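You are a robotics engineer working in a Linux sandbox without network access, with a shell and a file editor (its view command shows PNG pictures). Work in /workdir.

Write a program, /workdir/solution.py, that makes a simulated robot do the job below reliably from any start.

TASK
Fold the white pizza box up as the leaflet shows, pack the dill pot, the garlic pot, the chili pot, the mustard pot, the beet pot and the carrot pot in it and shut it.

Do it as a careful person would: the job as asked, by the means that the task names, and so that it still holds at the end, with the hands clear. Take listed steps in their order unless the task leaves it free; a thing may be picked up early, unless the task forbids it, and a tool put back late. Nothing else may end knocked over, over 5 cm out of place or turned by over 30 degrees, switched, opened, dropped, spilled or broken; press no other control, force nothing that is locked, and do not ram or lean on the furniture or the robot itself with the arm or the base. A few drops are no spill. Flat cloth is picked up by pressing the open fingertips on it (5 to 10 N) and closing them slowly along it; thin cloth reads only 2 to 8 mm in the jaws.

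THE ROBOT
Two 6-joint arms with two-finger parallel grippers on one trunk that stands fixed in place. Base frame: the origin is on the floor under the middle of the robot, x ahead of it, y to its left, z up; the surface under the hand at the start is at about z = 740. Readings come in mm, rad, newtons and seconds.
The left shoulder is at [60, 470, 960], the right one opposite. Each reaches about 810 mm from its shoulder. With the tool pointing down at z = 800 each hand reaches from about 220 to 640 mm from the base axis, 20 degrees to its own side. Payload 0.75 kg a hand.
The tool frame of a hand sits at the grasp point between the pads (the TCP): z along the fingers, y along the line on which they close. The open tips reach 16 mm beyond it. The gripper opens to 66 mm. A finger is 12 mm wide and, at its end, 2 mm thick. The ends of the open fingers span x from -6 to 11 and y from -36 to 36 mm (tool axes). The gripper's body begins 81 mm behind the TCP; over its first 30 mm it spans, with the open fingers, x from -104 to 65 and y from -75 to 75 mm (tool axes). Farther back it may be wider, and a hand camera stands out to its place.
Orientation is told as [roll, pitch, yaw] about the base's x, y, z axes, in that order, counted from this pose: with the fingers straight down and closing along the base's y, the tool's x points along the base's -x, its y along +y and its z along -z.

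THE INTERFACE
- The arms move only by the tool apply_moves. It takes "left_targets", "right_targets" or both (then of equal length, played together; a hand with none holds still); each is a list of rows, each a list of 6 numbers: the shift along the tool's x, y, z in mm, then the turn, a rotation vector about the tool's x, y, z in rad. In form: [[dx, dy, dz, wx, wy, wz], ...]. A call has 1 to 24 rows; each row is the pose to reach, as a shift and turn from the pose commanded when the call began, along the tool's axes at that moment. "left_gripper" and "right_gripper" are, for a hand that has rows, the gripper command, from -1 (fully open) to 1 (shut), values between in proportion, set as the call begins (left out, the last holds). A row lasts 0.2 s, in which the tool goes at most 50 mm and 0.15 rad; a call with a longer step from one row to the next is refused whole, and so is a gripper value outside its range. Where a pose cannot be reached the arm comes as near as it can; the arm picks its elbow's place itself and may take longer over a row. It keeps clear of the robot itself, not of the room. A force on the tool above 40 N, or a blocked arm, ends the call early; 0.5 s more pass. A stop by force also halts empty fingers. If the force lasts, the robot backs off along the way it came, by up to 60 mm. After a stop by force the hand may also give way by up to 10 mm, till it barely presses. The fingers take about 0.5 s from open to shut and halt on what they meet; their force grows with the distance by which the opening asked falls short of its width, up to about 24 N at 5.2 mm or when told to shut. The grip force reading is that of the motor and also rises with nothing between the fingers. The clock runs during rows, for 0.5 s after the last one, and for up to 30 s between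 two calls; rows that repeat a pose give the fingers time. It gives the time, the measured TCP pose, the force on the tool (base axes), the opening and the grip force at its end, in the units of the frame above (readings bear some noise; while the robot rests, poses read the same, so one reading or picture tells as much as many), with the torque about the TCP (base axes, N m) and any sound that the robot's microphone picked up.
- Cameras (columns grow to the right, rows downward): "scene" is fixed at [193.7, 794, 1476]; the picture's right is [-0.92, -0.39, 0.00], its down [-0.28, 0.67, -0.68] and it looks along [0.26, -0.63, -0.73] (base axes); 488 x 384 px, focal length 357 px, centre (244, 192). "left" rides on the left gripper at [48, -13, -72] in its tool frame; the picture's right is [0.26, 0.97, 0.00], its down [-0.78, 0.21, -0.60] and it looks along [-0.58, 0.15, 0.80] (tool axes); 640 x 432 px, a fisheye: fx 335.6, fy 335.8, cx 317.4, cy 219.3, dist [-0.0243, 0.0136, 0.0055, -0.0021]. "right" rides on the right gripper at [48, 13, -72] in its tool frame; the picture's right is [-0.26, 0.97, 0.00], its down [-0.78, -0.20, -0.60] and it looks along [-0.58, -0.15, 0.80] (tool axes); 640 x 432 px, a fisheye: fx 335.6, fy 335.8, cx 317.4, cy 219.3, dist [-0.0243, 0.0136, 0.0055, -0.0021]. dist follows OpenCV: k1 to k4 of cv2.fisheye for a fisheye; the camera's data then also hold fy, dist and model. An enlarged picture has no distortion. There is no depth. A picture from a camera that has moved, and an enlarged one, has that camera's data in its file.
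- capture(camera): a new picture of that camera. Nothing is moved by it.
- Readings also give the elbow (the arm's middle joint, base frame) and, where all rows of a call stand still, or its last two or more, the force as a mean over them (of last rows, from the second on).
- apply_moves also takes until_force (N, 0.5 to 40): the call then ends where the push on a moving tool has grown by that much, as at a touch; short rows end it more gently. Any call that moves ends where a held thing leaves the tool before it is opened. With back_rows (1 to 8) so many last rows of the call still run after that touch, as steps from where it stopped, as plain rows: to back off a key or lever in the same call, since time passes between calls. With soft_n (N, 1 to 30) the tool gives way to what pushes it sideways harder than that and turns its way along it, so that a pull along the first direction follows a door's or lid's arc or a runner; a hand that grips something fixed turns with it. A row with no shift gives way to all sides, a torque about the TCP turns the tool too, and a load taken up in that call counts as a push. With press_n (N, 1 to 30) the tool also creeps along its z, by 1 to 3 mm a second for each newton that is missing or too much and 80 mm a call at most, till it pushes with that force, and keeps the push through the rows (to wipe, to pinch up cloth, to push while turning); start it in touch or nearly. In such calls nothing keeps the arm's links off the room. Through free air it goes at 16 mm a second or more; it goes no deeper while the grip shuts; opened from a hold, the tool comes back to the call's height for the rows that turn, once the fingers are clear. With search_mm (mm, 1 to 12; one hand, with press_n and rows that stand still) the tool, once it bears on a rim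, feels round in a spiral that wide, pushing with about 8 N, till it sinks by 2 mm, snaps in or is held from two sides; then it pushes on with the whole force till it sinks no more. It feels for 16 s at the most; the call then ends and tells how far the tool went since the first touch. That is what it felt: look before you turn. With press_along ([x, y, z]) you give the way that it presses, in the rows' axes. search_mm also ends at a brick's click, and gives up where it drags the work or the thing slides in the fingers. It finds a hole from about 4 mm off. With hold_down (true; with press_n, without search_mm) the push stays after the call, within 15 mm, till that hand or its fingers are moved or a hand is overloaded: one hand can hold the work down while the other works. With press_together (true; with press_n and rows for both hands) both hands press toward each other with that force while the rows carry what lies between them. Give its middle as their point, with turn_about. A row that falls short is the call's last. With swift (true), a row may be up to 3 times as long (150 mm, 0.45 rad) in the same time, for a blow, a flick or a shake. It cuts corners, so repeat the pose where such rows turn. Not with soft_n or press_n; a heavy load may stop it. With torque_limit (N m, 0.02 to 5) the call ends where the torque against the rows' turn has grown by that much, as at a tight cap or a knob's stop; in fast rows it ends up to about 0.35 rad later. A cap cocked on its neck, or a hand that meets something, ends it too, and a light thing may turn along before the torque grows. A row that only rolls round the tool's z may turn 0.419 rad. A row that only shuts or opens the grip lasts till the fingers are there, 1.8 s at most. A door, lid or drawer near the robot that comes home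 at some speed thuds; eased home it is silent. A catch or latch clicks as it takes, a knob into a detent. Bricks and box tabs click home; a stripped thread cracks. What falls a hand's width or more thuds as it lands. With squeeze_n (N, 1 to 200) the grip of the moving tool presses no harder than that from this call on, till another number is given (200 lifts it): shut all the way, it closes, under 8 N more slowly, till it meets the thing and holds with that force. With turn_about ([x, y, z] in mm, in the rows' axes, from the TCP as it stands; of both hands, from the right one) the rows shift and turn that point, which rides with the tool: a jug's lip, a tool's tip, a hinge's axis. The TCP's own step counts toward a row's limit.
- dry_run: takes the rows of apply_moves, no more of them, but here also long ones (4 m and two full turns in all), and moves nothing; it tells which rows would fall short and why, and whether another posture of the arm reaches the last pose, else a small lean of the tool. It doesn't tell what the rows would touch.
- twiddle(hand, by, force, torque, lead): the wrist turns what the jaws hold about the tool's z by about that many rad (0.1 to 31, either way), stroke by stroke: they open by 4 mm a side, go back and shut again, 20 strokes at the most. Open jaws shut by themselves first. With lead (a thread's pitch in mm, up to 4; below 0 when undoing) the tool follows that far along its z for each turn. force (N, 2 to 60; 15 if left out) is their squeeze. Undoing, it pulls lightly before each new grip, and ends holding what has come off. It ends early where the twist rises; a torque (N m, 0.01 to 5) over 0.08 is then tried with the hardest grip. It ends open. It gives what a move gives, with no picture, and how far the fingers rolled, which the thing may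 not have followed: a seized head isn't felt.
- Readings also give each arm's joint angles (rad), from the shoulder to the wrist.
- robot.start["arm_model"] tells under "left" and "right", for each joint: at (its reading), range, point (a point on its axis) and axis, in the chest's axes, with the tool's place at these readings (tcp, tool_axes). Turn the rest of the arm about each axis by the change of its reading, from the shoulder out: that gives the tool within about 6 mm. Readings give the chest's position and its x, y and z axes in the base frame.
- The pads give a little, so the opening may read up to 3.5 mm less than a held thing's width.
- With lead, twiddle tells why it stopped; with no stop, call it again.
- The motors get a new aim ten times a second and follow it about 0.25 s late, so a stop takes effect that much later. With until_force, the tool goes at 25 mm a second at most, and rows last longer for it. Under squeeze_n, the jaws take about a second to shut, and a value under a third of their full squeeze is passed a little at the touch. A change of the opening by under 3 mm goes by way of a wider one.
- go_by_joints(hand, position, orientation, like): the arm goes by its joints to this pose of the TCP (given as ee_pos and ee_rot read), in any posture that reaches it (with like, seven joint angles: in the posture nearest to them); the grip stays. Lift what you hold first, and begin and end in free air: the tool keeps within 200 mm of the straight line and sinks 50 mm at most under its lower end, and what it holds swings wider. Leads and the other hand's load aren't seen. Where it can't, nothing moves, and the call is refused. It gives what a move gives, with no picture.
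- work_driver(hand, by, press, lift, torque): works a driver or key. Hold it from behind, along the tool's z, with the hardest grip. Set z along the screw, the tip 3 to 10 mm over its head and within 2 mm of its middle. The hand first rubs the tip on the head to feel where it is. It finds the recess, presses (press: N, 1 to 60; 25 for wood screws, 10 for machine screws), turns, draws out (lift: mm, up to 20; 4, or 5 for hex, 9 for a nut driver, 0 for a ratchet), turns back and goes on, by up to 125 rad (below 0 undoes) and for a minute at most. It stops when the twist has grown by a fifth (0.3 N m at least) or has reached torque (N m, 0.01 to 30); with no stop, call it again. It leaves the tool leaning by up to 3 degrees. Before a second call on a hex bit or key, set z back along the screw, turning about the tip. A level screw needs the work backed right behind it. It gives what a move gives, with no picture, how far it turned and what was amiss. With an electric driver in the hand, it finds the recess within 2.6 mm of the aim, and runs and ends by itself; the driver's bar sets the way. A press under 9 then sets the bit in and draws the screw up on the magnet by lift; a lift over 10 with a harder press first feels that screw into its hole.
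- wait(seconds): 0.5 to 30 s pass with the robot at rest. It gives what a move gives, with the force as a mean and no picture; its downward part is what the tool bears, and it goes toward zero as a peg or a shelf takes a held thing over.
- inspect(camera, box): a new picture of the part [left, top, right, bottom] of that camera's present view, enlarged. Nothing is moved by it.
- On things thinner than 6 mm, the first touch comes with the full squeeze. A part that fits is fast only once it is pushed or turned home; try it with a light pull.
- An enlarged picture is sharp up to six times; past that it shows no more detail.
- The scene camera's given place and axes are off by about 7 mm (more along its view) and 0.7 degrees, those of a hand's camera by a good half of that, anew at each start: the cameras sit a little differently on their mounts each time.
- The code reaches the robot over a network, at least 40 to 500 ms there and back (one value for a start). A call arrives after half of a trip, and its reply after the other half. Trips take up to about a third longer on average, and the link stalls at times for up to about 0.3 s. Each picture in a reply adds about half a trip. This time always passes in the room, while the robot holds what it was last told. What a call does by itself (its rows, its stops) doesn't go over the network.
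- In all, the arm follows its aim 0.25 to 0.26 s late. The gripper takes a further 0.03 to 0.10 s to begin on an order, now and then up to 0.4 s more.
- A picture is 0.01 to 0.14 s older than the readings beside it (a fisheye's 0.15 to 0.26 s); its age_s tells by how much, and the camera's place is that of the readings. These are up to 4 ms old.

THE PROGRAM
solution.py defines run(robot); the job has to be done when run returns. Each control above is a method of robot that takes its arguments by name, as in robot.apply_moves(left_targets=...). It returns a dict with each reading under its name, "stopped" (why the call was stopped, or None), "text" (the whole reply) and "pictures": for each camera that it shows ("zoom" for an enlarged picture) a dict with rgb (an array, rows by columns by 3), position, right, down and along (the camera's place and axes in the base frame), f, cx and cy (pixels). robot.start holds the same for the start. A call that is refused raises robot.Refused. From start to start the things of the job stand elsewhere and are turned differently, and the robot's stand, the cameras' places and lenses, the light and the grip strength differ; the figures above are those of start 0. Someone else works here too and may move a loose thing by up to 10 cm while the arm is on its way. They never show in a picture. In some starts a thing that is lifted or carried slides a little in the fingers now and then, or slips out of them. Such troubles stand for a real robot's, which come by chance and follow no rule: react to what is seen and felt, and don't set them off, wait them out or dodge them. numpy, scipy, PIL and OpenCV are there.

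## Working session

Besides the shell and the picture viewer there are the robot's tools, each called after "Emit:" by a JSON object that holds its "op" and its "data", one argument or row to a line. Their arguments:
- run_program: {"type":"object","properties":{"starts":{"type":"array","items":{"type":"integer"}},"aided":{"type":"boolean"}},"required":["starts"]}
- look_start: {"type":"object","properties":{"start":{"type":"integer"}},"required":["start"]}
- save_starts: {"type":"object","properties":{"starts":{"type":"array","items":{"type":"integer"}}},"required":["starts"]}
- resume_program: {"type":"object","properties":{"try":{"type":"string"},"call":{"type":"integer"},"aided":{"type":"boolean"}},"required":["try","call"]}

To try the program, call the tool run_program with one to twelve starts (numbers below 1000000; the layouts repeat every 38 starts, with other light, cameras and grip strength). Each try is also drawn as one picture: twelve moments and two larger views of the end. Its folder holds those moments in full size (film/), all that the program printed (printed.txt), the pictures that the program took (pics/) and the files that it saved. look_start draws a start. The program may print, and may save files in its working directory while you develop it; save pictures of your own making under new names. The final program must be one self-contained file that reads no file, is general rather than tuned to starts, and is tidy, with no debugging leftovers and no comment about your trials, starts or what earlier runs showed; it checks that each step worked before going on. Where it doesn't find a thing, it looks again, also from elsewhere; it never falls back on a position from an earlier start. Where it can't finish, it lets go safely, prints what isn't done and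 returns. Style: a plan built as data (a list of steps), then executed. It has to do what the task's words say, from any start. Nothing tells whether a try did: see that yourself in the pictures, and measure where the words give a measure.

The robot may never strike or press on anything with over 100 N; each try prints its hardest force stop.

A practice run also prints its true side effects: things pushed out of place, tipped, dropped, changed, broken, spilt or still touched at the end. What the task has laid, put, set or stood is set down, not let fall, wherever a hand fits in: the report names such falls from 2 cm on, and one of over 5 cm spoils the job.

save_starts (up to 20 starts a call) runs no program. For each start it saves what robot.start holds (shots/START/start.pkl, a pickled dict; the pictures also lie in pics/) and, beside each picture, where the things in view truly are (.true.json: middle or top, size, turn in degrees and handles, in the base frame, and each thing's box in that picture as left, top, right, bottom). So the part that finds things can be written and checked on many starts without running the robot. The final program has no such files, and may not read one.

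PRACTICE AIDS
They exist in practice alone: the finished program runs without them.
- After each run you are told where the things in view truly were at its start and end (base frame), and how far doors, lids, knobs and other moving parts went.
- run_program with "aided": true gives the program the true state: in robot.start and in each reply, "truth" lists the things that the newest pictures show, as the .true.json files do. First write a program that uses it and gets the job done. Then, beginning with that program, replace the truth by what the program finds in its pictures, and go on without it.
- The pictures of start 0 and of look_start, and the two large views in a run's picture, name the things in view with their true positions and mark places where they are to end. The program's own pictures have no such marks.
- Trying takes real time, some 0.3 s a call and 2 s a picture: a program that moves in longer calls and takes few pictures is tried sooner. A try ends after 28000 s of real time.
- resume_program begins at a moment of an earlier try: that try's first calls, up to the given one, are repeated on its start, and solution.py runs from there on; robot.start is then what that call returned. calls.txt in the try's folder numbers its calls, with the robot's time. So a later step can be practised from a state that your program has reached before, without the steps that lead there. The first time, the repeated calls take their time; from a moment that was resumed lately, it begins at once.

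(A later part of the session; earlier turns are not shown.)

Emit:
{"op": "run_program", "data": {
  "starts": [15,53,91,3,12,33],
  "aided": true
}}

```text
start 15: the program ran to its end; ended at 1089 s after 710 calls; force stops 4, the hardest at 45 N; side effects: none; picture: runs/049_start15/film.png
truly, at the start (base frame, mm): white pizza box middle [395.0, 236.0, 741.0], turned -11.0 degrees; dill pot middle [514.0, -20.0, 752.0], turned -24.0 degrees; white pizza box inside top [396.0, 237.0, 743.0], turned -11.0 degrees; garlic pot middle [583.0, -192.0, 752.0], turned -119.0 degrees; chili pot middle [393.0, -92.0, 752.0], turned 168.0 degrees; mustard pot middle [468.0, -202.0, 752.0], turned -83.0 degrees; beet pot middle [368.0, -21.0, 752.0], turned 66.0 degrees; carrot pot middle [496.0, -120.0, 752.0], turned 120.0 degrees; white pizza box front wall middle [374.0, 122.0, 741.0], turned to -0.0 degrees (shut 90.0, open 0.0); white pizza box wall top middle [369.0, 95.0, 741.0], turned to -0.0 degrees (shut 90.0, open 0.0); white pizza box left side middle [286.0, 256.0, 741.0], turned to 0.0 degrees (shut 90.0, open 0.0); white pizza box left front ear middle [265.0, 140.0, 741.0], turned to -0.0 degrees (shut 90.0, open 0.0); white pizza box inner wall middle [364.0, 68.0, 741.0], turned to 0.0 degrees (shut 90.0, open 0.0); white pizza box right side middle [504.0, 215.0, 741.0], turned to 0.0 degrees (shut 90.0, open 0.0); white pizza box right front ear middle [482.0, 100.0, 741.0], turned to -0.0 degrees (shut 90.0, open 0.0); white pizza box back wall middle [416.0, 349.0, 741.0], turned to -0.0 degrees (shut 90.0, open 0.0)
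truly, at the end (base frame, mm): white pizza box middle [409.0, 206.0, 742.0], turned -8.0 degrees; dill pot middle [514.0, -20.0, 752.0], turned -24.0 degrees; white pizza box inside top [410.0, 208.0, 743.0], turned -8.0 degrees; garlic pot middle [583.0, -192.0, 752.0], turned -119.0 degrees; chili pot middle [393.0, -92.0, 752.0], turned 168.0 degrees; mustard pot middle [468.0, -202.0, 752.0], turned -83.0 degrees; beet pot middle [368.0, -21.0, 752.0], turned 66.0 degrees; carrot pot middle [496.0, -120.0, 752.0], turned 120.0 degrees; white pizza box lid middle [439.0, 431.0, 741.0], turned to 0.0 degrees (shut 90.0, open 0.0); white pizza box right lid wing middle [539.0, 420.0, 742.0], turned to 0.5 degrees (shut 90.0, open 0.0); white pizza box right back ear middle [514.0, 309.0, 765.0], turned to -0.5 degrees (shut 90.0, open 0.0); white pizza box lid flap middle [450.0, 514.0, 761.0], turned to 94.9 degrees (shut 90.0, open 0.0); white pizza box back wall middle [425.0, 321.0, 742.0], turned to -0.0 degrees (shut 90.0, open 0.0); white pizza box left back ear middle [336.0, 332.0, 765.0], turned to 0.1 degrees (shut 90.0, open 0.0); white pizza box left lid wing middle [340.0, 447.0, 742.0], turned to 0.4 degrees (shut 90.0, open 0.0); white pizza box right side middle [499.0, 194.0, 765.0], turned to 81.6 degrees (shut 90.0, open 0.0)
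truly, parts that move: white pizza box front wall turns from 90 (shut) to 0 (open) degrees: -0 at the start, -0.3 to 47.4 on the way, 14.5 at the end; white pizza box wall top turns from 90 (shut) to 0 (open) degrees: -0 at the start, -1.6 to 14.6 on the way, 1.3 at the end; white pizza box left side turns from 90 (shut) to 0 (open) degrees: 0 at the start, 0 to 139 on the way, 82.4 at the end; white pizza box left front ear turns from 90 (shut) to 0 (open) degrees: -0 at the start, -9.3 to 135.5 on the way, 78.3 at the end; white pizza box inner wall turns from 90 (shut) to 0 (open) degrees: 0 at the start, -0.3 to 143.3 on the way, 83.2 at the end; white pizza box right side turns from 90 (shut) to 0 (open) degrees: 0 at the start, 0 to 137.7 on the way, 81.6 at the end; white pizza box right front ear turns from 90 (shut) to 0 (open) degrees: -0 at the start, -6.6 to 135 on the way, 79.5 at the end; white pizza box back wall turns from 90 (shut) to 0 (open) degrees: -0 at the start, -0.7 to 0.2 on the way, -0 at the end

start 53: the program ran to its end; ended at 1159 s after 769 calls; force stops 2, the hardest at 40 N; side effects: none; picture: runs/049_start53/film.png
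truly, at the start (base frame, mm): white pizza box middle [395.0, 235.0, 741.0], turned -11.0 degrees; dill pot middle [514.0, -20.0, 752.0], turned -24.0 degrees; white pizza box inside top [396.0, 237.0, 743.0], turned -11.0 degrees; garlic pot middle [583.0, -192.0, 752.0], turned -119.0 degrees; chili pot middle [393.0, -92.0, 752.0], turned 168.0 degrees; mustard pot middle [468.0, -202.0, 752.0], turned -83.0 degrees; beet pot middle [368.0, -21.0, 752.0], turned 66.0 degrees; carrot pot middle [496.0, -120.0, 752.0], turned 120.0 degrees; white pizza box left front ear middle [265.0, 140.0, 741.0], turned to -0.0 degrees (shut 90.0, open 0.0); white pizza box front wall middle [374.0, 122.0, 741.0], turned to -0.0 degrees (shut 90.0, open 0.0); white pizza box left side middle [287.0, 256.0, 741.0], turned to 0.0 degrees (shut 90.0, open 0.0); white pizza box wall top middle [369.0, 95.0, 741.0], turned to -0.0 degrees (shut 90.0, open 0.0); white pizza box inner wall middle [364.0, 68.0, 741.0], turned to 0.0 degrees (shut 90.0, open 0.0); wiper cage middle [340.0, -290.0, 768.0], turned -70.0 degrees; white pizza box right front ear middle [483.0, 100.0, 741.0], turned to -0.0 degrees (shut 90.0, open 0.0); white pizza box right side middle [504.0, 215.0, 741.0], turned to 0.0 degrees (shut 90.0, open 0.0)
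truly, at the end (base frame, mm): white pizza box middle [403.0, 199.0, 742.0], turned -1.0 degrees; dill pot middle [514.0, -20.0, 752.0], turned -24.0 degrees; white pizza box inside top [403.0, 201.0, 743.0], turned -1.0 degrees; garlic pot middle [583.0, -192.0, 752.0], turned -119.0 degrees; chili pot middle [393.0, -92.0, 752.0], turned 168.0 degrees; mustard pot middle [468.0, -202.0, 752.0], turned -83.0 degrees; beet pot middle [368.0, -21.0, 752.0], turned 66.0 degrees; carrot pot middle [496.0, -120.0, 752.0], turned 120.0 degrees; white pizza box lid middle [407.0, 425.0, 741.0], turned to 0.0 degrees (shut 90.0, open 0.0); white pizza box right lid wing middle [508.0, 427.0, 742.0], turned to 0.3 degrees (shut 90.0, open 0.0); white pizza box lid flap middle [408.0, 510.0, 761.0], turned to 94.2 degrees (shut 90.0, open 0.0); white pizza box right back ear middle [496.0, 313.0, 765.0], turned to -0.7 degrees (shut 90.0, open 0.0); white pizza box back wall middle [405.0, 315.0, 742.0], turned to -0.0 degrees (shut 90.0, open 0.0); white pizza box left back ear middle [315.0, 316.0, 765.0], turned to 0.1 degrees (shut 90.0, open 0.0); white pizza box left lid wing middle [306.0, 430.0, 742.0], turned to 0.3 degrees (shut 90.0, open 0.0); white pizza box right side middle [494.0, 198.0, 765.0], turned to 80.8 degrees (shut 90.0, open 0.0)
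truly, parts that move: white pizza box left front ear turns from 90 (shut) to 0 (open) degrees: -0 at the start, -12.3 to 133.7 on the way, 78.9 at the end; white pizza box front wall turns from 90 (shut) to 0 (open) degrees: -0 at the start, -0.4 to 81.5 on the way, 40.8 at the end; white pizza box left side turns from 90 (shut) to 0 (open) degrees: 0 at the start, 0 to 140.4 on the way, 82.3 at the end; white pizza box wall top turns from 90 (shut) to 0 (open) degrees: -0 at the start, -2.1 to 14.5 on the way, -0.1 at the end; white pizza box inner wall turns from 90 (shut) to 0 (open) degrees: 0 at the start, -0.2 to 140.6 on the way, 73 at the end; white pizza box right front ear turns from 90 (shut) to 0 (open) degrees: -0 at the start, -3.5 to 134.8 on the way, 79.5 at the end; white pizza box right side turns from 90 (shut) to 0 (open) degrees: 0 at the start, 0 to 136.2 on the way, 80.8 at the end; white pizza box left back ear turns from 90 (shut) to 0 (open) degrees: 0 at the start, -12.2 to 0.3 on the way, 0.1 at the end

start 91: the program ran to its end; ended at 971 s after 665 calls; force stops 1, the hardest at 40 N; side effects: none; picture: runs/049_start91/film.png
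truly, at the start (base frame, mm): white pizza box middle [395.0, 235.0, 741.0], turned -11.0 degrees; dill pot middle [514.0, -20.0, 752.0], turned -24.0 degrees; white pizza box inside top [396.0, 237.0, 743.0], turned -11.0 degrees; garlic pot middle [583.0, -192.0, 752.0], turned -119.0 degrees; chili pot middle [393.0, -92.0, 752.0], turned 168.0 degrees; mustard pot middle [468.0, -202.0, 752.0], turned -83.0 degrees; beet pot middle [368.0, -21.0, 752.0], turned 66.0 degrees; carrot pot middle [496.0, -120.0, 752.0], turned 120.0 degrees; wiper cage middle [340.0, -290.0, 768.0], turned -70.0 degrees; white pizza box inner wall middle [364.0, 68.0, 741.0], turned to 0.0 degrees (shut 90.0, open 0.0); white pizza box left front ear middle [265.0, 140.0, 741.0], turned to -0.0 degrees (shut 90.0, open 0.0); white pizza box wall top middle [369.0, 95.0, 741.0], turned to -0.0 degrees (shut 90.0, open 0.0); white pizza box front wall middle [374.0, 122.0, 741.0], turned to -0.0 degrees (shut 90.0, open 0.0); white pizza box left side middle [287.0, 256.0, 741.0], turned to 0.0 degrees (shut 90.0, open 0.0); white pizza box right front ear middle [483.0, 100.0, 741.0], turned to -0.0 degrees (shut 90.0, open 0.0); cone sieve middle [330.0, -415.0, 769.0], turned -90.0 degrees
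truly, at the end (base frame, mm): white pizza box middle [355.0, 244.0, 742.0], turned -6.0 degrees; dill pot middle [514.0, -20.0, 752.0], turned -24.0 degrees; white pizza box inside top [355.0, 246.0, 743.0], turned -6.0 degrees; garlic pot middle [583.0, -192.0, 752.0], turned -119.0 degrees; chili pot middle [393.0, -92.0, 752.0], turned 168.0 degrees; mustard pot middle [468.0, -202.0, 752.0], turned -83.0 degrees; beet pot middle [368.0, -21.0, 752.0], turned 66.0 degrees; carrot pot middle [496.0, -120.0, 752.0], turned 120.0 degrees; white pizza box right lid wing middle [464.0, 464.0, 760.0], turned to 77.8 degrees (shut 90.0, open 0.0); white pizza box lid middle [378.0, 469.0, 741.0], turned to 0.1 degrees (shut 90.0, open 0.0); white pizza box right back ear middle [457.0, 350.0, 765.0], turned to -0.8 degrees (shut 90.0, open 0.0); white pizza box back wall middle [366.0, 359.0, 742.0], turned to -0.1 degrees (shut 90.0, open 0.0); white pizza box lid flap middle [388.0, 575.0, 742.0], turned to 0.5 degrees (shut 90.0, open 0.0); white pizza box left back ear middle [277.0, 368.0, 765.0], turned to -0.0 degrees (shut 90.0, open 0.0); white pizza box left lid wing middle [278.0, 483.0, 742.0], turned to 0.6 degrees (shut 90.0, open 0.0); white pizza box right side middle [445.0, 235.0, 765.0], turned to 80.0 degrees (shut 90.0, open 0.0)
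truly, parts that move: white pizza box inner wall turns from 90 (shut) to 0 (open) degrees: 0 at the start, -0.2 to 129.3 on the way, 76.8 at the end; white pizza box left front ear turns from 90 (shut) to 0 (open) degrees: -0 at the start, -9.1 to 137.1 on the way, 80.9 at the end; white pizza box wall top turns from 90 (shut) to 0 (open) degrees: -0 at the start, -3.4 to 13.6 on the way, 0.6 at the end; white pizza box front wall turns from 90 (shut) to 0 (open) degrees: -0 at the start, -0.3 to 77 on the way, 36.5 at the end; white pizza box left side turns from 90 (shut) to 0 (open) degrees: 0 at the start, 0 to 138.9 on the way, 82.4 at the end; white pizza box right front ear turns from 90 (shut) to 0 (open) degrees: -0 at the start, -1.8 to 134.9 on the way, 79.6 at the end; white pizza box left back ear turns from 90 (shut) to 0 (open) degrees: 0 at the start, -9.1 to 0.1 on the way, -0 at the end; white pizza box back wall turns from 90 (shut) to 0 (open) degrees: -0 at the start, -0.8 to 0.2 on the way, -0.1 at the end

start 3: the program ran to its end; ended at 1121 s after 722 calls; force stops 1, the hardest at 40 N; side effects: none; picture: runs/049_start3/film.png
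truly, at the start (base frame, mm): white pizza box middle [389.0, 238.0, 741.0], turned -17.0 degrees; dill pot middle [342.0, -158.0, 752.0], turned 105.0 degrees; white pizza box inside top [389.0, 239.0, 743.0], turned -17.0 degrees; garlic pot middle [525.0, -147.0, 752.0], turned 70.0 degrees; chili pot middle [346.0, -62.0, 752.0], turned -174.0 degrees; mustard pot middle [291.0, 14.0, 752.0], turned 156.0 degrees; beet pot middle [491.0, -23.0, 752.0], turned 28.0 degrees; carrot pot middle [493.0, -231.0, 752.0], turned -162.0 degrees; wiper cage middle [340.0, -290.0, 768.0], turned -70.0 degrees; spouted bowl middle [499.0, -360.0, 773.0], turned -90.0 degrees; cone sieve middle [330.0, -415.0, 769.0], turned -90.0 degrees; white pizza box inner wall middle [340.0, 75.0, 741.0], turned to 0.0 degrees (shut 90.0, open 0.0); white pizza box wall top middle [347.0, 101.0, 741.0], turned to -0.0 degrees (shut 90.0, open 0.0); white pizza box left front ear middle [249.0, 157.0, 741.0], turned to -0.0 degrees (shut 90.0, open 0.0); white pizza box front wall middle [355.0, 127.0, 741.0], turned to -0.0 degrees (shut 90.0, open 0.0); white pizza box right front ear middle [461.0, 93.0, 741.0], turned to -0.0 degrees (shut 90.0, open 0.0)
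truly, at the end (base frame, mm): white pizza box middle [398.0, 195.0, 742.0], turned -8.0 degrees; dill pot middle [342.0, -158.0, 752.0], turned 105.0 degrees; white pizza box inside top [399.0, 197.0, 743.0], turned -8.0 degrees; garlic pot middle [525.0, -147.0, 752.0], turned 70.0 degrees; chili pot middle [346.0, -62.0, 752.0], turned -174.0 degrees; mustard pot middle [291.0, 14.0, 752.0], turned 156.0 degrees; beet pot middle [491.0, -23.0, 752.0], turned 28.0 degrees; carrot pot middle [493.0, -231.0, 752.0], turned -162.0 degrees; white pizza box lid middle [430.0, 419.0, 741.0], turned to 0.0 degrees (shut 90.0, open 0.0); white pizza box right lid wing middle [531.0, 408.0, 742.0], turned to 0.5 degrees (shut 90.0, open 0.0); white pizza box right back ear middle [504.0, 296.0, 765.0], turned to -0.7 degrees (shut 90.0, open 0.0); white pizza box lid flap middle [442.0, 503.0, 761.0], turned to 94.4 degrees (shut 90.0, open 0.0); white pizza box back wall middle [415.0, 310.0, 742.0], turned to -0.0 degrees (shut 90.0, open 0.0); white pizza box left back ear middle [325.0, 322.0, 765.0], turned to -0.1 degrees (shut 90.0, open 0.0); white pizza box left lid wing middle [331.0, 436.0, 742.0], turned to 0.4 degrees (shut 90.0, open 0.0); wiper cage middle [340.0, -290.0, 768.0], turned -70.0 degrees
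truly, parts that move: white pizza box inner wall turns from 90 (shut) to 0 (open) degrees: 0 at the start, -0.2 to 136 on the way, 76.1 at the end; white pizza box wall top turns from 90 (shut) to 0 (open) degrees: -0 at the start, -1.3 to 15.3 on the way, 2.8 at the end; white pizza box left front ear turns from 90 (shut) to 0 (open) degrees: -0 at the start, -9 to 133.6 on the way, 78.9 at the end; white pizza box front wall turns from 90 (shut) to 0 (open) degrees: -0 at the start, -0.8 to 81.1 on the way, 38.1 at the end; white pizza box right front ear turns from 90 (shut) to 0 (open) degrees: -0 at the start, -4.2 to 137.4 on the way, 81.2 at the end; white pizza box left side turns from 90 (shut) to 0 (open) degrees: 0 at the start, 0 to 138.8 on the way, 81.1 at the end; white pizza box left back ear turns from 90 (shut) to 0 (open) degrees: 0 at the start, -9 to 0.1 on the way, -0.1 at the end; white pizza box back wall turns from 90 (shut) to 0 (open) degrees: -0 at the start, -0.3 to 0.2 on the way, -0 at the end

start 12: the program ran to its end; ended at 1221 s after 701 calls; force stops 2, the hardest at 47 N; side effects: none; picture: runs/049_start12/film.png
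truly, at the start (base frame, mm): white pizza box middle [378.0, 223.0, 741.0], turned 3.0 degrees; dill pot middle [431.0, -96.0, 752.0], turned 112.0 degrees; white pizza box inside top [378.0, 225.0, 743.0], turned 3.0 degrees; garlic pot middle [333.0, -43.0, 752.0], turned 9.0 degrees; chili pot middle [466.0, -3.0, 752.0], turned 94.0 degrees; mustard pot middle [288.0, -116.0, 752.0], turned -65.0 degrees; beet pot middle [541.0, 20.0, 752.0], turned -80.0 degrees; carrot pot middle [524.0, -115.0, 752.0], turned -174.0 degrees; wiper cage middle [340.0, -240.0, 768.0], turned -70.0 degrees; white pizza box left front ear middle [275.0, 99.0, 741.0], turned to -0.0 degrees (shut 90.0, open 0.0); white pizza box left side middle [268.0, 217.0, 741.0], turned to 0.0 degrees (shut 90.0, open 0.0); white pizza box front wall middle [385.0, 107.0, 741.0], turned to -0.0 degrees (shut 90.0, open 0.0); white pizza box inner wall middle [388.0, 53.0, 741.0], turned to 0.0 degrees (shut 90.0, open 0.0); white pizza box wall top middle [386.0, 80.0, 741.0], turned to -0.0 degrees (shut 90.0, open 0.0); cone sieve middle [330.0, -365.0, 769.0], turned -90.0 degrees; spouted bowl middle [499.0, -310.0, 773.0], turned -90.0 degrees
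truly, at the end (base frame, mm): white pizza box middle [415.0, 235.0, 742.0], turned 20.0 degrees; dill pot middle [431.0, -96.0, 752.0], turned 112.0 degrees; white pizza box inside top [414.0, 237.0, 743.0], turned 20.0 degrees; garlic pot middle [333.0, -43.0, 752.0], turned 9.0 degrees; chili pot middle [466.0, -3.0, 752.0], turned 94.0 degrees; mustard pot middle [288.0, -116.0, 752.0], turned -65.0 degrees; beet pot middle [541.0, 20.0, 752.0], turned -80.0 degrees; carrot pot middle [524.0, -115.0, 752.0], turned -174.0 degrees; white pizza box right lid wing middle [416.0, 479.0, 760.0], turned to 84.2 degrees (shut 90.0, open 0.0); white pizza box lid middle [338.0, 448.0, 741.0], turned to 0.1 degrees (shut 90.0, open 0.0); white pizza box right back ear middle [462.0, 374.0, 765.0], turned to -0.7 degrees (shut 90.0, open 0.0); white pizza box back wall middle [376.0, 344.0, 742.0], turned to -0.1 degrees (shut 90.0, open 0.0); white pizza box lid flap middle [303.0, 548.0, 742.0], turned to 0.5 degrees (shut 90.0, open 0.0); white pizza box left back ear middle [291.0, 313.0, 765.0], turned to -0.1 degrees (shut 90.0, open 0.0); white pizza box left lid wing middle [242.0, 417.0, 742.0], turned to 0.6 degrees (shut 90.0, open 0.0); white pizza box right side middle [500.0, 266.0, 765.0], turned to 78.8 degrees (shut 90.0, open 0.0)
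truly, parts that move: white pizza box left front ear turns from 90 (shut) to 0 (open) degrees: -0 at the start, -7.8 to 136.4 on the way, 80.8 at the end; white pizza box left side turns from 90 (shut) to 0 (open) degrees: 0 at the start, 0 to 138.3 on the way, 80.8 at the end; white pizza box front wall turns from 90 (shut) to 0 (open) degrees: -0 at the start, -1.8 to 93.9 on the way, 45 at the end; white pizza box inner wall turns from 90 (shut) to 0 (open) degrees: 0 at the start, -0.5 to 134.4 on the way, 64.9 at the end; white pizza box wall top turns from 90 (shut) to 0 (open) degrees: -0 at the start, -0.7 to 17.9 on the way, 4.5 at the end; white pizza box left back ear turns from 90 (shut) to 0 (open) degrees: 0 at the start, -7.8 to 0.1 on the way, -0.1 at the end; white pizza box back wall turns from 90 (shut) to 0 (open) degrees: -0 at the start, -0.5 to 0.3 on the way, -0.1 at the end; white pizza box left lid wing turns from 90 (shut) to 0 (open) degrees: 0 at the start, 0 to 0.6 on the way, 0.6 at the end

start 33: the program ran to its end; ended at 1243 s after 748 calls; force stops 4, the hardest at 45 N; side effects: none; picture: runs/049_start33/film.png
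truly, at the start (base frame, mm): white pizza box middle [432.0, 262.0, 741.0], turned -2.0 degrees; dill pot middle [441.0, -144.0, 752.0], turned 175.0 degrees; white pizza box inside top [432.0, 264.0, 743.0], turned -2.0 degrees; garlic pot middle [340.0, 16.0, 752.0], turned 70.0 degrees; chili pot middle [420.0, -68.0, 752.0], turned 143.0 degrees; mustard pot middle [342.0, -75.0, 752.0], turned 89.0 degrees; beet pot middle [600.0, -180.0, 752.0], turned 146.0 degrees; carrot pot middle [559.0, 17.0, 752.0], turned 8.0 degrees; wiper cage middle [340.0, -290.0, 768.0], turned -70.0 degrees; white pizza box left front ear middle [318.0, 148.0, 741.0], turned to -0.0 degrees (shut 90.0, open 0.0); white pizza box left side middle [321.0, 265.0, 741.0], turned to 0.0 degrees (shut 90.0, open 0.0); white pizza box front wall middle [428.0, 146.0, 741.0], turned to -0.0 degrees (shut 90.0, open 0.0); white pizza box wall top middle [428.0, 119.0, 741.0], turned to -0.0 degrees (shut 90.0, open 0.0); white pizza box inner wall middle [427.0, 92.0, 741.0], turned to 0.0 degrees (shut 90.0, open 0.0); white pizza box left back ear middle [325.0, 380.0, 741.0], turned to 0.0 degrees (shut 90.0, open 0.0); white pizza box back wall middle [435.0, 378.0, 741.0], turned to -0.0 degrees (shut 90.0, open 0.0)
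truly, at the end (base frame, mm): white pizza box middle [387.0, 266.0, 742.0], turned -3.0 degrees; dill pot middle [441.0, -144.0, 752.0], turned 175.0 degrees; white pizza box inside top [387.0, 268.0, 743.0], turned -3.0 degrees; garlic pot middle [340.0, 16.0, 752.0], turned 70.0 degrees; chili pot middle [420.0, -68.0, 752.0], turned 143.0 degrees; mustard pot middle [342.0, -75.0, 752.0], turned 89.0 degrees; beet pot middle [600.0, -180.0, 752.0], turned 146.0 degrees; carrot pot middle [559.0, 17.0, 752.0], turned 8.0 degrees; white pizza box right lid wing middle [486.0, 490.0, 760.0], turned to 81.1 degrees (shut 90.0, open 0.0); white pizza box lid middle [401.0, 492.0, 741.0], turned to 0.1 degrees (shut 90.0, open 0.0); white pizza box right back ear middle [485.0, 376.0, 765.0], turned to -0.7 degrees (shut 90.0, open 0.0); white pizza box back wall middle [394.0, 382.0, 742.0], turned to -0.1 degrees (shut 90.0, open 0.0); white pizza box left back ear middle [303.0, 387.0, 765.0], turned to -0.6 degrees (shut 90.0, open 0.0); white pizza box lid flap middle [407.0, 598.0, 742.0], turned to 0.4 degrees (shut 90.0, open 0.0); white pizza box left lid wing middle [300.0, 501.0, 742.0], turned to 0.7 degrees (shut 90.0, open 0.0); white pizza box right side middle [477.0, 261.0, 765.0], turned to 80.5 degrees (shut 90.0, open 0.0)
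truly, parts that move: white pizza box left front ear turns from 90 (shut) to 0 (open) degrees: -0 at the start, -1.5 to 133.2 on the way, 78.4 at the end; white pizza box left side turns from 90 (shut) to 0 (open) degrees: 0 at the start, 0 to 135 on the way, 79.8 at the end; white pizza box front wall turns from 90 (shut) to 0 (open) degrees: -0 at the start, -0.4 to 88.1 on the way, 41.6 at the end; white pizza box wall top turns from 90 (shut) to 0 (open) degrees: -0 at the start, -3.1 to 12.6 on the way, -1.4 at the end; white pizza box inner wall turns from 90 (shut) to 0 (open) degrees: 0 at the start, -0.1 to 137.5 on the way, 66.6 at the end; white pizza box left back ear turns from 90 (shut) to 0 (open) degrees: 0 at the start, -1.5 to 0 on the way, -0.6 at the end; white pizza box back wall turns from 90 (shut) to 0 (open) degrees: -0 at the start, -0.6 to 0.5 on the way, -0.1 at the end; white pizza box right side turns from 90 (shut) to 0 (open) degrees: 0 at the start, 0 to 136.2 on the way, 80.5 at the end
```

```bash
cd /workdir/runs; ls -d 049*
```

```text
049_start12
049_start15
049_start3
049_start33
049_start53
049_start91
```

```bash
cd /workdir/runs; for s in 15 53 91 12 33; do echo == $s; awk '/site front wall/{f++} f==1' 049_start$s/log.txt | grep -v "^site\|shifted\|plant: A -\?[0-9] -\?[0-9] [0-9] B 2" | head -16 | cut -c1-110; done; grep -h "lid flap\|Error" 049_*/out.txt | head -3
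```

```text
== 15
507 plant: A -5 0 3 B 60 0 0 ph -2 w 66/0 F -0 -1 12 | -0 2 82 78 79 79 74 | 0 0 0 
510 squeeze: A -3 -2 3 B 52 -2 1 ph -2 w 55/15 F 7 1 16 | 0 2 91 78 79 79 74 | -3 -1 -0 
515 lean: A -9 -5 3 B 29 -5 40 ph 44 w 53/15 F 6 1 28 | 46 6 99 78 79 79 74 | -9 -4 -1 
520 released: A 48 9 58 B 114 8 58 ph -0 w 66/0 F -2 -2 1 | 21 2 82 78 80 79 74 | 37 10 1 
528 plant: A -9 2 3 B 56 2 1 ph -2 w 65/0 F -3 -4 8 | 21 2 82 78 80 79 74 | 0 0 0 
531 squeeze: A -2 2 3 B 45 2 1 ph -2 w 47/14 F 9 2 17 | 24 2 82 78 80 79 74 | -2 -0 0 
535 leant: A 1 3 12 B 33 2 38 ph 40 w 41/4 F -3 -4 28 | 45 9 89 78 79 78 74 | -8 2 0 
538 upright: A 2 3 12 B 32 3 38 ph 41 w 40/29 F -3 -7 29 | 43 11 97 78 80 78 74 | -8 2 0 
543 left: A -24 -1 102 B 41 -1 113 ph 10 w 66/0 F -1 -3 0 | 19 1 82 78 80 78 74 | -7 2 -0 
552 plant: A -22 2 3 B 43 2 5 ph 2 w 65/0 F -0 0 16 | 78 | 0 0 0 
555 closed: A -17 3 3 B 4 3 7 ph 10 w 22/0 F 8 -2 15 | 89 | -0 2 -0 
559 left: A -23 5 80 B 33 4 84 ph 4 w 56/0 F 0 -0 -1 | 83 | -7 1 0 
568 plant: A -23 -5 3 B 43 -5 6 ph 2 w 66/0 F -2 1 12 | 74 | -0 -0 -0 
571 closed: A -22 -2 4 B 0 -2 8 ph 10 w 22/0 F 5 -1 9 | 89 | -6 3 1 
575 left: A -24 -5 76 B 32 -5 81 ph 5 w 56/0 F 0 -0 -2 | 82 | -12 2 0 
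== 53
551 plant: A -6 0 2 B 60 -0 -0 ph -2 w 66/0 F 0 1 12 | -0 1 84 79 79 78 73 | 0 0 0 
554 squeeze: A -3 -1 2 B 51 -1 -1 ph -3 w 54/14 F 8 2 17 | 0 2 91 79 79 78 73 | -2 -0 -0 
559 lean: A -16 -6 3 B 22 -6 40 ph 44 w 52/16 F 10 4 25 | 46 6 100 79 81 78 73 | -14 -4 -1 
564 released: A 44 8 58 B 110 7 58 ph 0 w 66/0 F -2 -2 -0 | 22 1 84 79 80 78 73 | 34 9 0 
572 plant: A -6 2 2 B 59 2 0 ph -2 w 66/0 F -1 -1 4 | 22 1 84 79 80 78 73 | 0 0 0 
575 squeeze: A -3 2 2 B 40 2 -0 ph -3 w 43/5 F 5 0 18 | 31 1 84 79 80 78 73 | -2 -0 -0 
583 upright: A -7 -2 3 B 7 -2 5 ph 10 w 15/6 F 2 3 11 | 82 -2 54 87 87 77 72 | -5 -4 0 
584 held: A -8 -3 3 B 6 -3 5 ph 10 w 15/6 F 3 3 13 | 81 -2 54 87 87 77 72 | -5 -4 0 
589 left: A -15 2 107 B 50 2 119 ph 10 w 66/0 F -0 -0 -2 | 46 -1 68 80 80 77 72 | -9 -3 1 
598 plant: A -21 -1 3 B 45 -1 5 ph 2 w 66/0 F -0 1 6 | 77 | 0 0 0 
601 closed: A -13 -0 3 B 8 -0 7 ph 10 w 22/0 F 7 -2 12 | 88 | 1 1 -0 
605 left: A -20 2 81 B 35 2 85 ph 5 w 56/0 F -0 -0 -1 | 84 | -7 0 0 
614 plant: A -21 -2 2 B 45 -2 4 ph 2 w 66/0 F 3 -1 12 | 72 | -0 -0 -0 
617 closed: A -22 2 2 B -0 2 6 ph 9 w 22/0 F 7 -2 7 | 86 | -7 4 0 
621 left: A -22 1 76 B 34 1 80 ph 5 w 56/0 F 1 -0 -0 | 81 | -14 2 -1 
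== 91
450 plant: A -3 1 2 B 63 1 -0 ph -2 w 66/0 F -1 -1 8 | -0 1 77 81 79 78 73 | 0 0 0 
453 squeeze: A -0 -1 2 B 53 -1 -1 ph -3 w 53/15 F 8 3 14 | 0 3 88 81 79 78 73 | -1 -1 -0 
458 lean: A -10 -4 3 B 28 -4 39 ph 44 w 52/14 F 6 0 29 | 46 7 98 81 79 78 73 | -9 -3 -1 
463 released: A 57 4 57 B 124 4 57 ph 0 w 66/0 F -2 -3 1 | 22 1 77 81 79 78 73 | 48 5 0 
471 plant: A -10 0 2 B 56 0 -1 ph -3 w 65/0 F -1 -1 13 | 22 1 77 81 79 78 73 | 0 0 0 
474 squeeze: A -8 -0 2 B 28 -0 -0 ph -3 w 36/4 F 4 -1 19 | 47 1 77 81 79 78 73 | -2 -0 0 
480 upright: A -8 -2 3 B 6 -2 4 ph 5 w 14/15 F 5 7 15 | 77 -3 54 86 85 78 73 | -6 -2 0 
481 held: A -8 -3 2 B 6 -3 4 ph 5 w 14/15 F 5 5 14 | 77 -3 54 86 85 78 73 | -6 -2 0 
486 left: A -19 -1 105 B 46 -1 110 ph 5 w 66/0 F 0 -0 -2 | 43 -0 63 82 80 78 73 | -12 0 1 
494 plant: A -24 1 3 B 42 1 5 ph 2 w 66/0 F 2 -0 13 | 78 | 0 0 0 
497 closed: A -16 1 3 B 4 1 6 ph 10 w 21/0 F 7 -3 12 | 90 | 0 1 0 
501 left: A -23 2 81 B 33 2 85 ph 4 w 56/0 F -0 0 -2 | 83 | -9 1 0 
510 plant: A -20 -1 1 B 45 -1 4 ph 2 w 65/0 F 1 -1 12 | 73 | -0 0 0 
513 closed: A -23 3 2 B -3 3 5 ph 9 w 21/0 F 6 -1 8 | 88 | -10 4 -0 
517 left: A -21 -1 77 B 35 -0 82 ph 5 w 56/0 F 1 1 -1 | 80 | -14 2 -1 
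== 12
505 plant: A -6 -0 3 B 59 -0 0 ph -3 w 65/0 F -2 -1 12 | 0 7 80 80 77 78 74 | 0 0 0 
508 squeeze: A -3 -1 3 B 52 -1 1 ph -2 w 55/16 F 9 2 16 | 0 8 90 80 77 78 74 | -3 -0 -0 
513 lean: A -15 -3 4 B 22 -3 40 ph 44 w 52/16 F 7 -0 29 | 46 14 95 80 84 78 74 | -16 -3 -1 
518 released: A 53 1 58 B 119 1 58 ph -0 w 66/0 F -2 -2 0 | 22 6 80 80 78 78 74 | 41 3 0 
526 plant: A -8 2 3 B 58 2 0 ph -2 w 66/0 F -4 -3 6 | 22 6 80 80 78 78 74 | 0 -0 -0 
529 squeeze: A -5 2 2 B 32 2 0 ph -3 w 37/5 F 1 -3 24 | 46 6 80 80 78 78 74 | -1 1 0 
531 leant: A -6 3 4 B 21 2 26 ph 40 w 35/0 F -1 -2 18 | 88 6 75 89 98 78 75 | -1 0 0 
532 upright: A -4 2 4 B 18 2 23 ph 40 w 29/4 F 2 2 16 | 94 7 73 106 104 78 76 | -1 0 0 
538 left: A -29 2 104 B 36 2 116 ph 10 w 66/0 F -3 -2 1 | 52 7 67 81 79 71 75 | -4 -0 -0 
547 plant: A -23 -1 3 B 43 -1 6 ph 2 w 66/0 F -0 -1 16 | 71 | 0 0 0 
550 closed: A -16 1 3 B 5 1 7 ph 10 w 21/0 F 6 -4 12 | 88 | -1 2 0 
554 left: A -24 1 81 B 32 1 86 ph 5 w 56/0 F 0 -0 -3 | 82 | -8 1 1 
562 plant: A -22 -0 3 B 44 -0 5 ph 2 w 66/0 F 2 -1 14 | 75 | -0 -0 -0 
565 closed: A -18 3 3 B 3 3 6 ph 9 w 22/0 F 6 -4 10 | 85 | -6 3 -0 
569 left: A -22 -0 77 B 34 -0 81 ph 5 w 56/0 F 1 -1 -3 | 81 | -13 2 -1 
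576 plant: A -1 -0 3 B 19 -0 4 ph 3 w 20/0 F -1 1 8 | 82 | 0 -0 0 
== 33
514 plant: A -4 3 4 B 61 3 1 ph -2 w 66/0 F -1 -3 10 | 0 2 82 78 79 75 74 | 0 0 0 
517 squeeze: A -2 3 4 B 53 3 2 ph -2 w 56/15 F 9 4 19 | 0 2 90 78 79 75 74 | -1 0 -0 
522 lean: A -4 2 5 B 33 2 42 ph 44 w 52/16 F 7 2 26 | 46 6 100 78 79 75 74 | -3 -0 -0 
527 released: A 32 11 57 B 98 12 58 ph 0 w 66/0 F -1 -3 -0 | 20 2 82 79 80 75 74 | 25 9 1 
535 plant: A -8 2 4 B 58 2 2 ph -2 w 66/0 F -3 -5 10 | 20 2 82 79 80 75 74 | 0 -0 -0 
538 squeeze: A -4 2 4 B 47 2 2 ph -2 w 51/14 F 8 2 19 | 23 2 82 79 80 75 74 | 0 1 -0 
543 lean: A -9 1 5 B 18 1 30 ph 44 w 36/0 F -2 -3 7 | 88 1 75 91 92 76 75 | -6 -0 -0 
547 released: A 7 3 58 B 73 3 57 ph -0 w 66/0 F -2 -3 1 | 46 1 75 79 81 76 75 | 1 2 1 
553 plant: A -14 4 4 B 53 4 4 ph -0 w 66/0 F -2 -3 17 | 46 1 75 79 81 76 75 | 0 0 0 
562 upright: A -12 -0 4 B 4 -1 7 ph 10 w 16/3 F 1 2 16 | 88 -3 50 89 89 75 75 | -2 -4 -0 
563 held: A -15 -2 4 B 0 -2 7 ph 10 w 16/4 F -1 -2 17 | 87 -3 50 89 89 75 75 | -7 -5 -0 
568 left: A -24 -0 104 B 41 -1 115 ph 10 w 66/0 F 1 -1 -2 | 48 -0 67 79 81 75 75 | -9 -4 0 
577 plant: A -26 1 4 B 40 1 5 ph 1 w 65/0 F 2 -2 11 | 75 | 0 0 0 
580 closed: A -17 1 4 B 3 1 7 ph 10 w 21/0 F 7 -2 14 | 92 | 1 1 0 
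584 left: A -24 1 80 B 32 2 84 ph 4 w 56/0 F -1 0 -1 | 80 | -6 -1 -0 
592 plant: A -22 0 4 B 44 1 6 ph 2 w 66/0 F 0 -1 15 | 75 | 0 0 0 
['lid flap'] [array([  4.9, 309.5,   2.3])]
['lid flap'] [array([  0.1, 305.9,   4. ])]
['lid flap'] [array([  5. , 309.9,   3.2])]
```

```bash
cd /workdir/runs; for s in 53 12 33; do echo == $s; grep -E "ready|roll:|down|pinch|full|off:" 049_start$s/log.txt | cut -c1-110; done
```

```text
== 53
637 ready: A 44 -0 79 B 91 -1 101 ph 25 w 52/0 F 2 2 -2 | 42 -1 68 80 80 83 81 | 0 0 0 
638 roll: A 21 -2 75 B 68 -3 97 ph 25 w 52/0 F 3 3 -2 | 44 -0 77 80 80 83 81 | -0 -0 -0 
639 roll: A 5 -1 73 B 52 -1 95 ph 25 w 52/0 F 3 3 -2 | 46 1 85 80 80 83 81 | -7 1 0 
640 roll: A -10 -3 70 B 38 -3 92 ph 24 w 52/0 F 2 3 -2 | 48 2 94 80 80 82 81 | -12 -0 -0 
641 roll: A -25 -2 66 B 24 -2 80 ph 16 w 52/0 F -2 -2 1 | 46 2 84 80 80 82 81 | -13 0 -0 
642 roll: A -42 -1 61 B 10 -1 67 ph 7 w 52/0 F -1 -3 1 | 46 2 84 80 80 82 81 | -13 0 -0 
643 down: A -28 -1 54 B 24 -1 54 ph 0 w 52/0 F -2 -3 1 | 45 2 86 80 80 82 81 | -1 -0 -0 
644 down: A -27 0 50 B 25 0 50 ph 0 w 52/0 F -1 -1 2 | 44 2 87 80 80 82 81 | -5 0 0 
645 down: A -29 -1 40 B 23 -1 40 ph -0 w 52/0 F 0 -1 0 | 40 2 86 79 80 82 81 | -16 -0 -0 
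647 pinch: A -13 -1 36 B 29 -1 36 ph -0 w 41/0 F 3 4 -1 | 39 1 84 79 80 82 81 | -13 0 -0 
648 pinch: A -12 -1 33 B 26 -1 33 ph 0 w 38/0 F 0 0 1 | 39 1 84 79 80 82 81 | -16 0 0 
649 pinch: A -12 -1 27 B 22 -1 27 ph 0 w 34/0 F 1 -0 1 | 38 1 84 79 80 82 81 | -20 0 0 
650 pinch: A -13 0 21 B 16 0 22 ph 0 w 29/0 F -0 1 2 | 37 1 84 79 80 82 81 | -26 0 0 
651 pinch: A -12 -1 18 B 12 -1 18 ph 0 w 24/0 F 1 -0 3 | 38 1 84 79 80 82 81 | -30 0 0 
652 pinch: A -10 -0 19 B 10 -1 19 ph 0 w 20/30 F 1 -2 14 | 39 6 79 79 80 82 81 | -30 0 0 
653 pinch: A -10 -0 20 B 9 -0 20 ph -0 w 18/24 F -2 -4 12 | 41 6 74 79 80 82 81 | -29 1 0 
654 full: A -10 -0 20 B 9 -0 20 ph 0 w 18/25 F -2 -4 10 | 41 6 74 79 80 82 81 | -29 1 0 
660 off: A -8 -0 90 B 32 -0 90 ph -0 w 41/0 F -0 -0 -2 | 41 -0 73 79 80 82 81 | -26 1 0 
== 12
588 ready: A 28 -2 76 B 75 -2 97 ph 25 w 52/0 F -0 0 -2 | 48 7 67 81 79 82 81 | 0 0 0 
589 roll: A 10 -1 75 B 57 -1 97 ph 25 w 52/0 F 3 3 -2 | 51 7 73 81 80 82 80 | -2 1 0 
590 roll: A -2 -1 74 B 45 -1 96 ph 25 w 52/0 F 2 3 -1 | 52 7 80 81 80 82 80 | -8 0 -0 
591 roll: A -14 -1 70 B 33 -1 92 ph 25 w 52/0 F 3 2 -1 | 56 7 88 82 81 81 80 | -11 1 0 
592 roll: A -28 -1 65 B 22 -1 79 ph 16 w 52/0 F -2 -3 1 | 61 8 95 83 82 81 79 | -12 1 0 
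593 roll: A -42 -0 58 B 9 -0 65 ph 8 w 52/0 F -2 -2 0 | 52 7 81 81 79 81 79 | -13 1 0 
594 down: A -28 0 53 B 24 0 53 ph 0 w 52/0 F -2 -1 3 | 48 7 88 81 79 81 79 | 0 0 0 
595 down: A -25 1 48 B 27 1 49 ph 1 w 52/1 F -2 -1 2 | 42 8 96 81 79 81 79 | -1 1 0 
596 down: A -27 0 41 B 25 0 42 ph 0 w 52/0 F 3 -0 4 | 31 8 102 81 79 81 79 | -9 -0 0 
598 pinch: A -17 -1 39 B 25 -1 39 ph 0 w 41/0 F 5 3 0 | 27 9 105 81 79 81 79 | -11 -1 -0 
599 pinch: A -17 -0 32 B 21 -0 32 ph 0 w 38/0 F 1 1 -0 | 36 7 82 81 79 81 79 | -25 -0 -0 
600 pinch: A -19 1 25 B 15 0 25 ph -0 w 34/0 F 1 -0 2 | 40 7 80 81 79 81 79 | -26 -1 -0 
601 pinch: A -17 -0 20 B 12 -0 20 ph -0 w 29/0 F 1 -0 2 | 41 7 80 81 78 81 79 | -28 -0 -0 
602 pinch: A -18 1 18 B 7 0 18 ph 0 w 26/0 F 3 2 -2 | 42 7 79 81 78 81 79 | -32 -0 0 
603 pinch: A -11 4 22 B 7 4 22 ph 0 w 18/11 F -4 -5 13 | 46 12 64 81 79 81 79 | -29 2 1 
604 pinch: A -9 4 23 B 7 5 23 ph 0 w 16/32 F -6 -4 18 | 48 14 56 81 79 81 79 | -27 2 1 
605 full: A -9 5 23 B 7 5 23 ph 0 w 16/33 F -6 -4 18 | 48 15 55 81 79 81 79 | -27 3 1 
611 off: A -6 6 88 B 34 6 88 ph -0 w 40/0 F 0 1 -2 | 45 4 65 81 79 81 79 | -22 3 1 
== 33
619 ready: A 40 -1 76 B 87 -1 98 ph 25 w 52/0 F 2 3 -2 | 45 -0 67 79 80 80 81 | 0 0 0 
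620 roll: A 20 -2 75 B 67 -2 97 ph 25 w 52/0 F 2 3 -2 | 47 0 76 79 80 80 81 | -1 -0 0 
621 roll: A 6 -0 73 B 53 -0 95 ph 25 w 52/0 F 3 3 -1 | 49 1 83 79 80 80 81 | -5 1 0 
622 roll: A -10 -0 70 B 37 -1 91 ph 24 w 52/0 F 3 3 -0 | 52 2 92 79 81 79 81 | -11 1 0 
623 roll: A -25 -0 66 B 24 -0 80 ph 16 w 52/0 F -1 -3 1 | 57 3 100 80 82 79 80 | -14 1 0 
624 roll: A -39 0 61 B 12 0 68 ph 8 w 52/0 F -0 -4 3 | 68 3 101 94 89 79 80 | -14 1 0 
625 down: A -26 2 59 B 27 3 59 ph -0 w 52/2 F -4 -8 14 | 70 3 102 96 91 80 80 | 1 3 0 
626 down: A -26 3 49 B 26 3 49 ph 0 w 52/0 F -0 1 6 | 70 4 114 92 88 89 88 | 2 3 0 
627 down: A -27 3 46 B 26 3 46 ph 0 w 53/2 F -4 -2 15 | 71 4 116 92 88 90 90 | 2 3 0 
629 pinch: A -25 -0 46 B 20 0 46 ph 0 w 45/12 F -1 -4 20 | 71 4 116 92 89 90 90 | 3 1 0 
630 pinch: A -24 1 46 B 19 1 46 ph 0 w 43/15 F -2 -7 29 | 73 4 117 94 91 91 90 | 3 1 0 
631 pinch: A -25 0 44 B 18 0 44 ph 0 w 43/0 F 0 0 -1 | 56 1 86 82 82 82 82 | -12 0 -0 
632 full: A -1 -1 44 B 2 -1 44 ph 1 w 3/28 F 2 1 -0 | 52 -3 47 80 81 80 81 | -31 0 -0 
640 off: A 0 3 91 B 41 2 91 ph -0 w 40/0 F 0 0 -2 | 42 -2 66 79 80 80 81 | -25 3 0 
```

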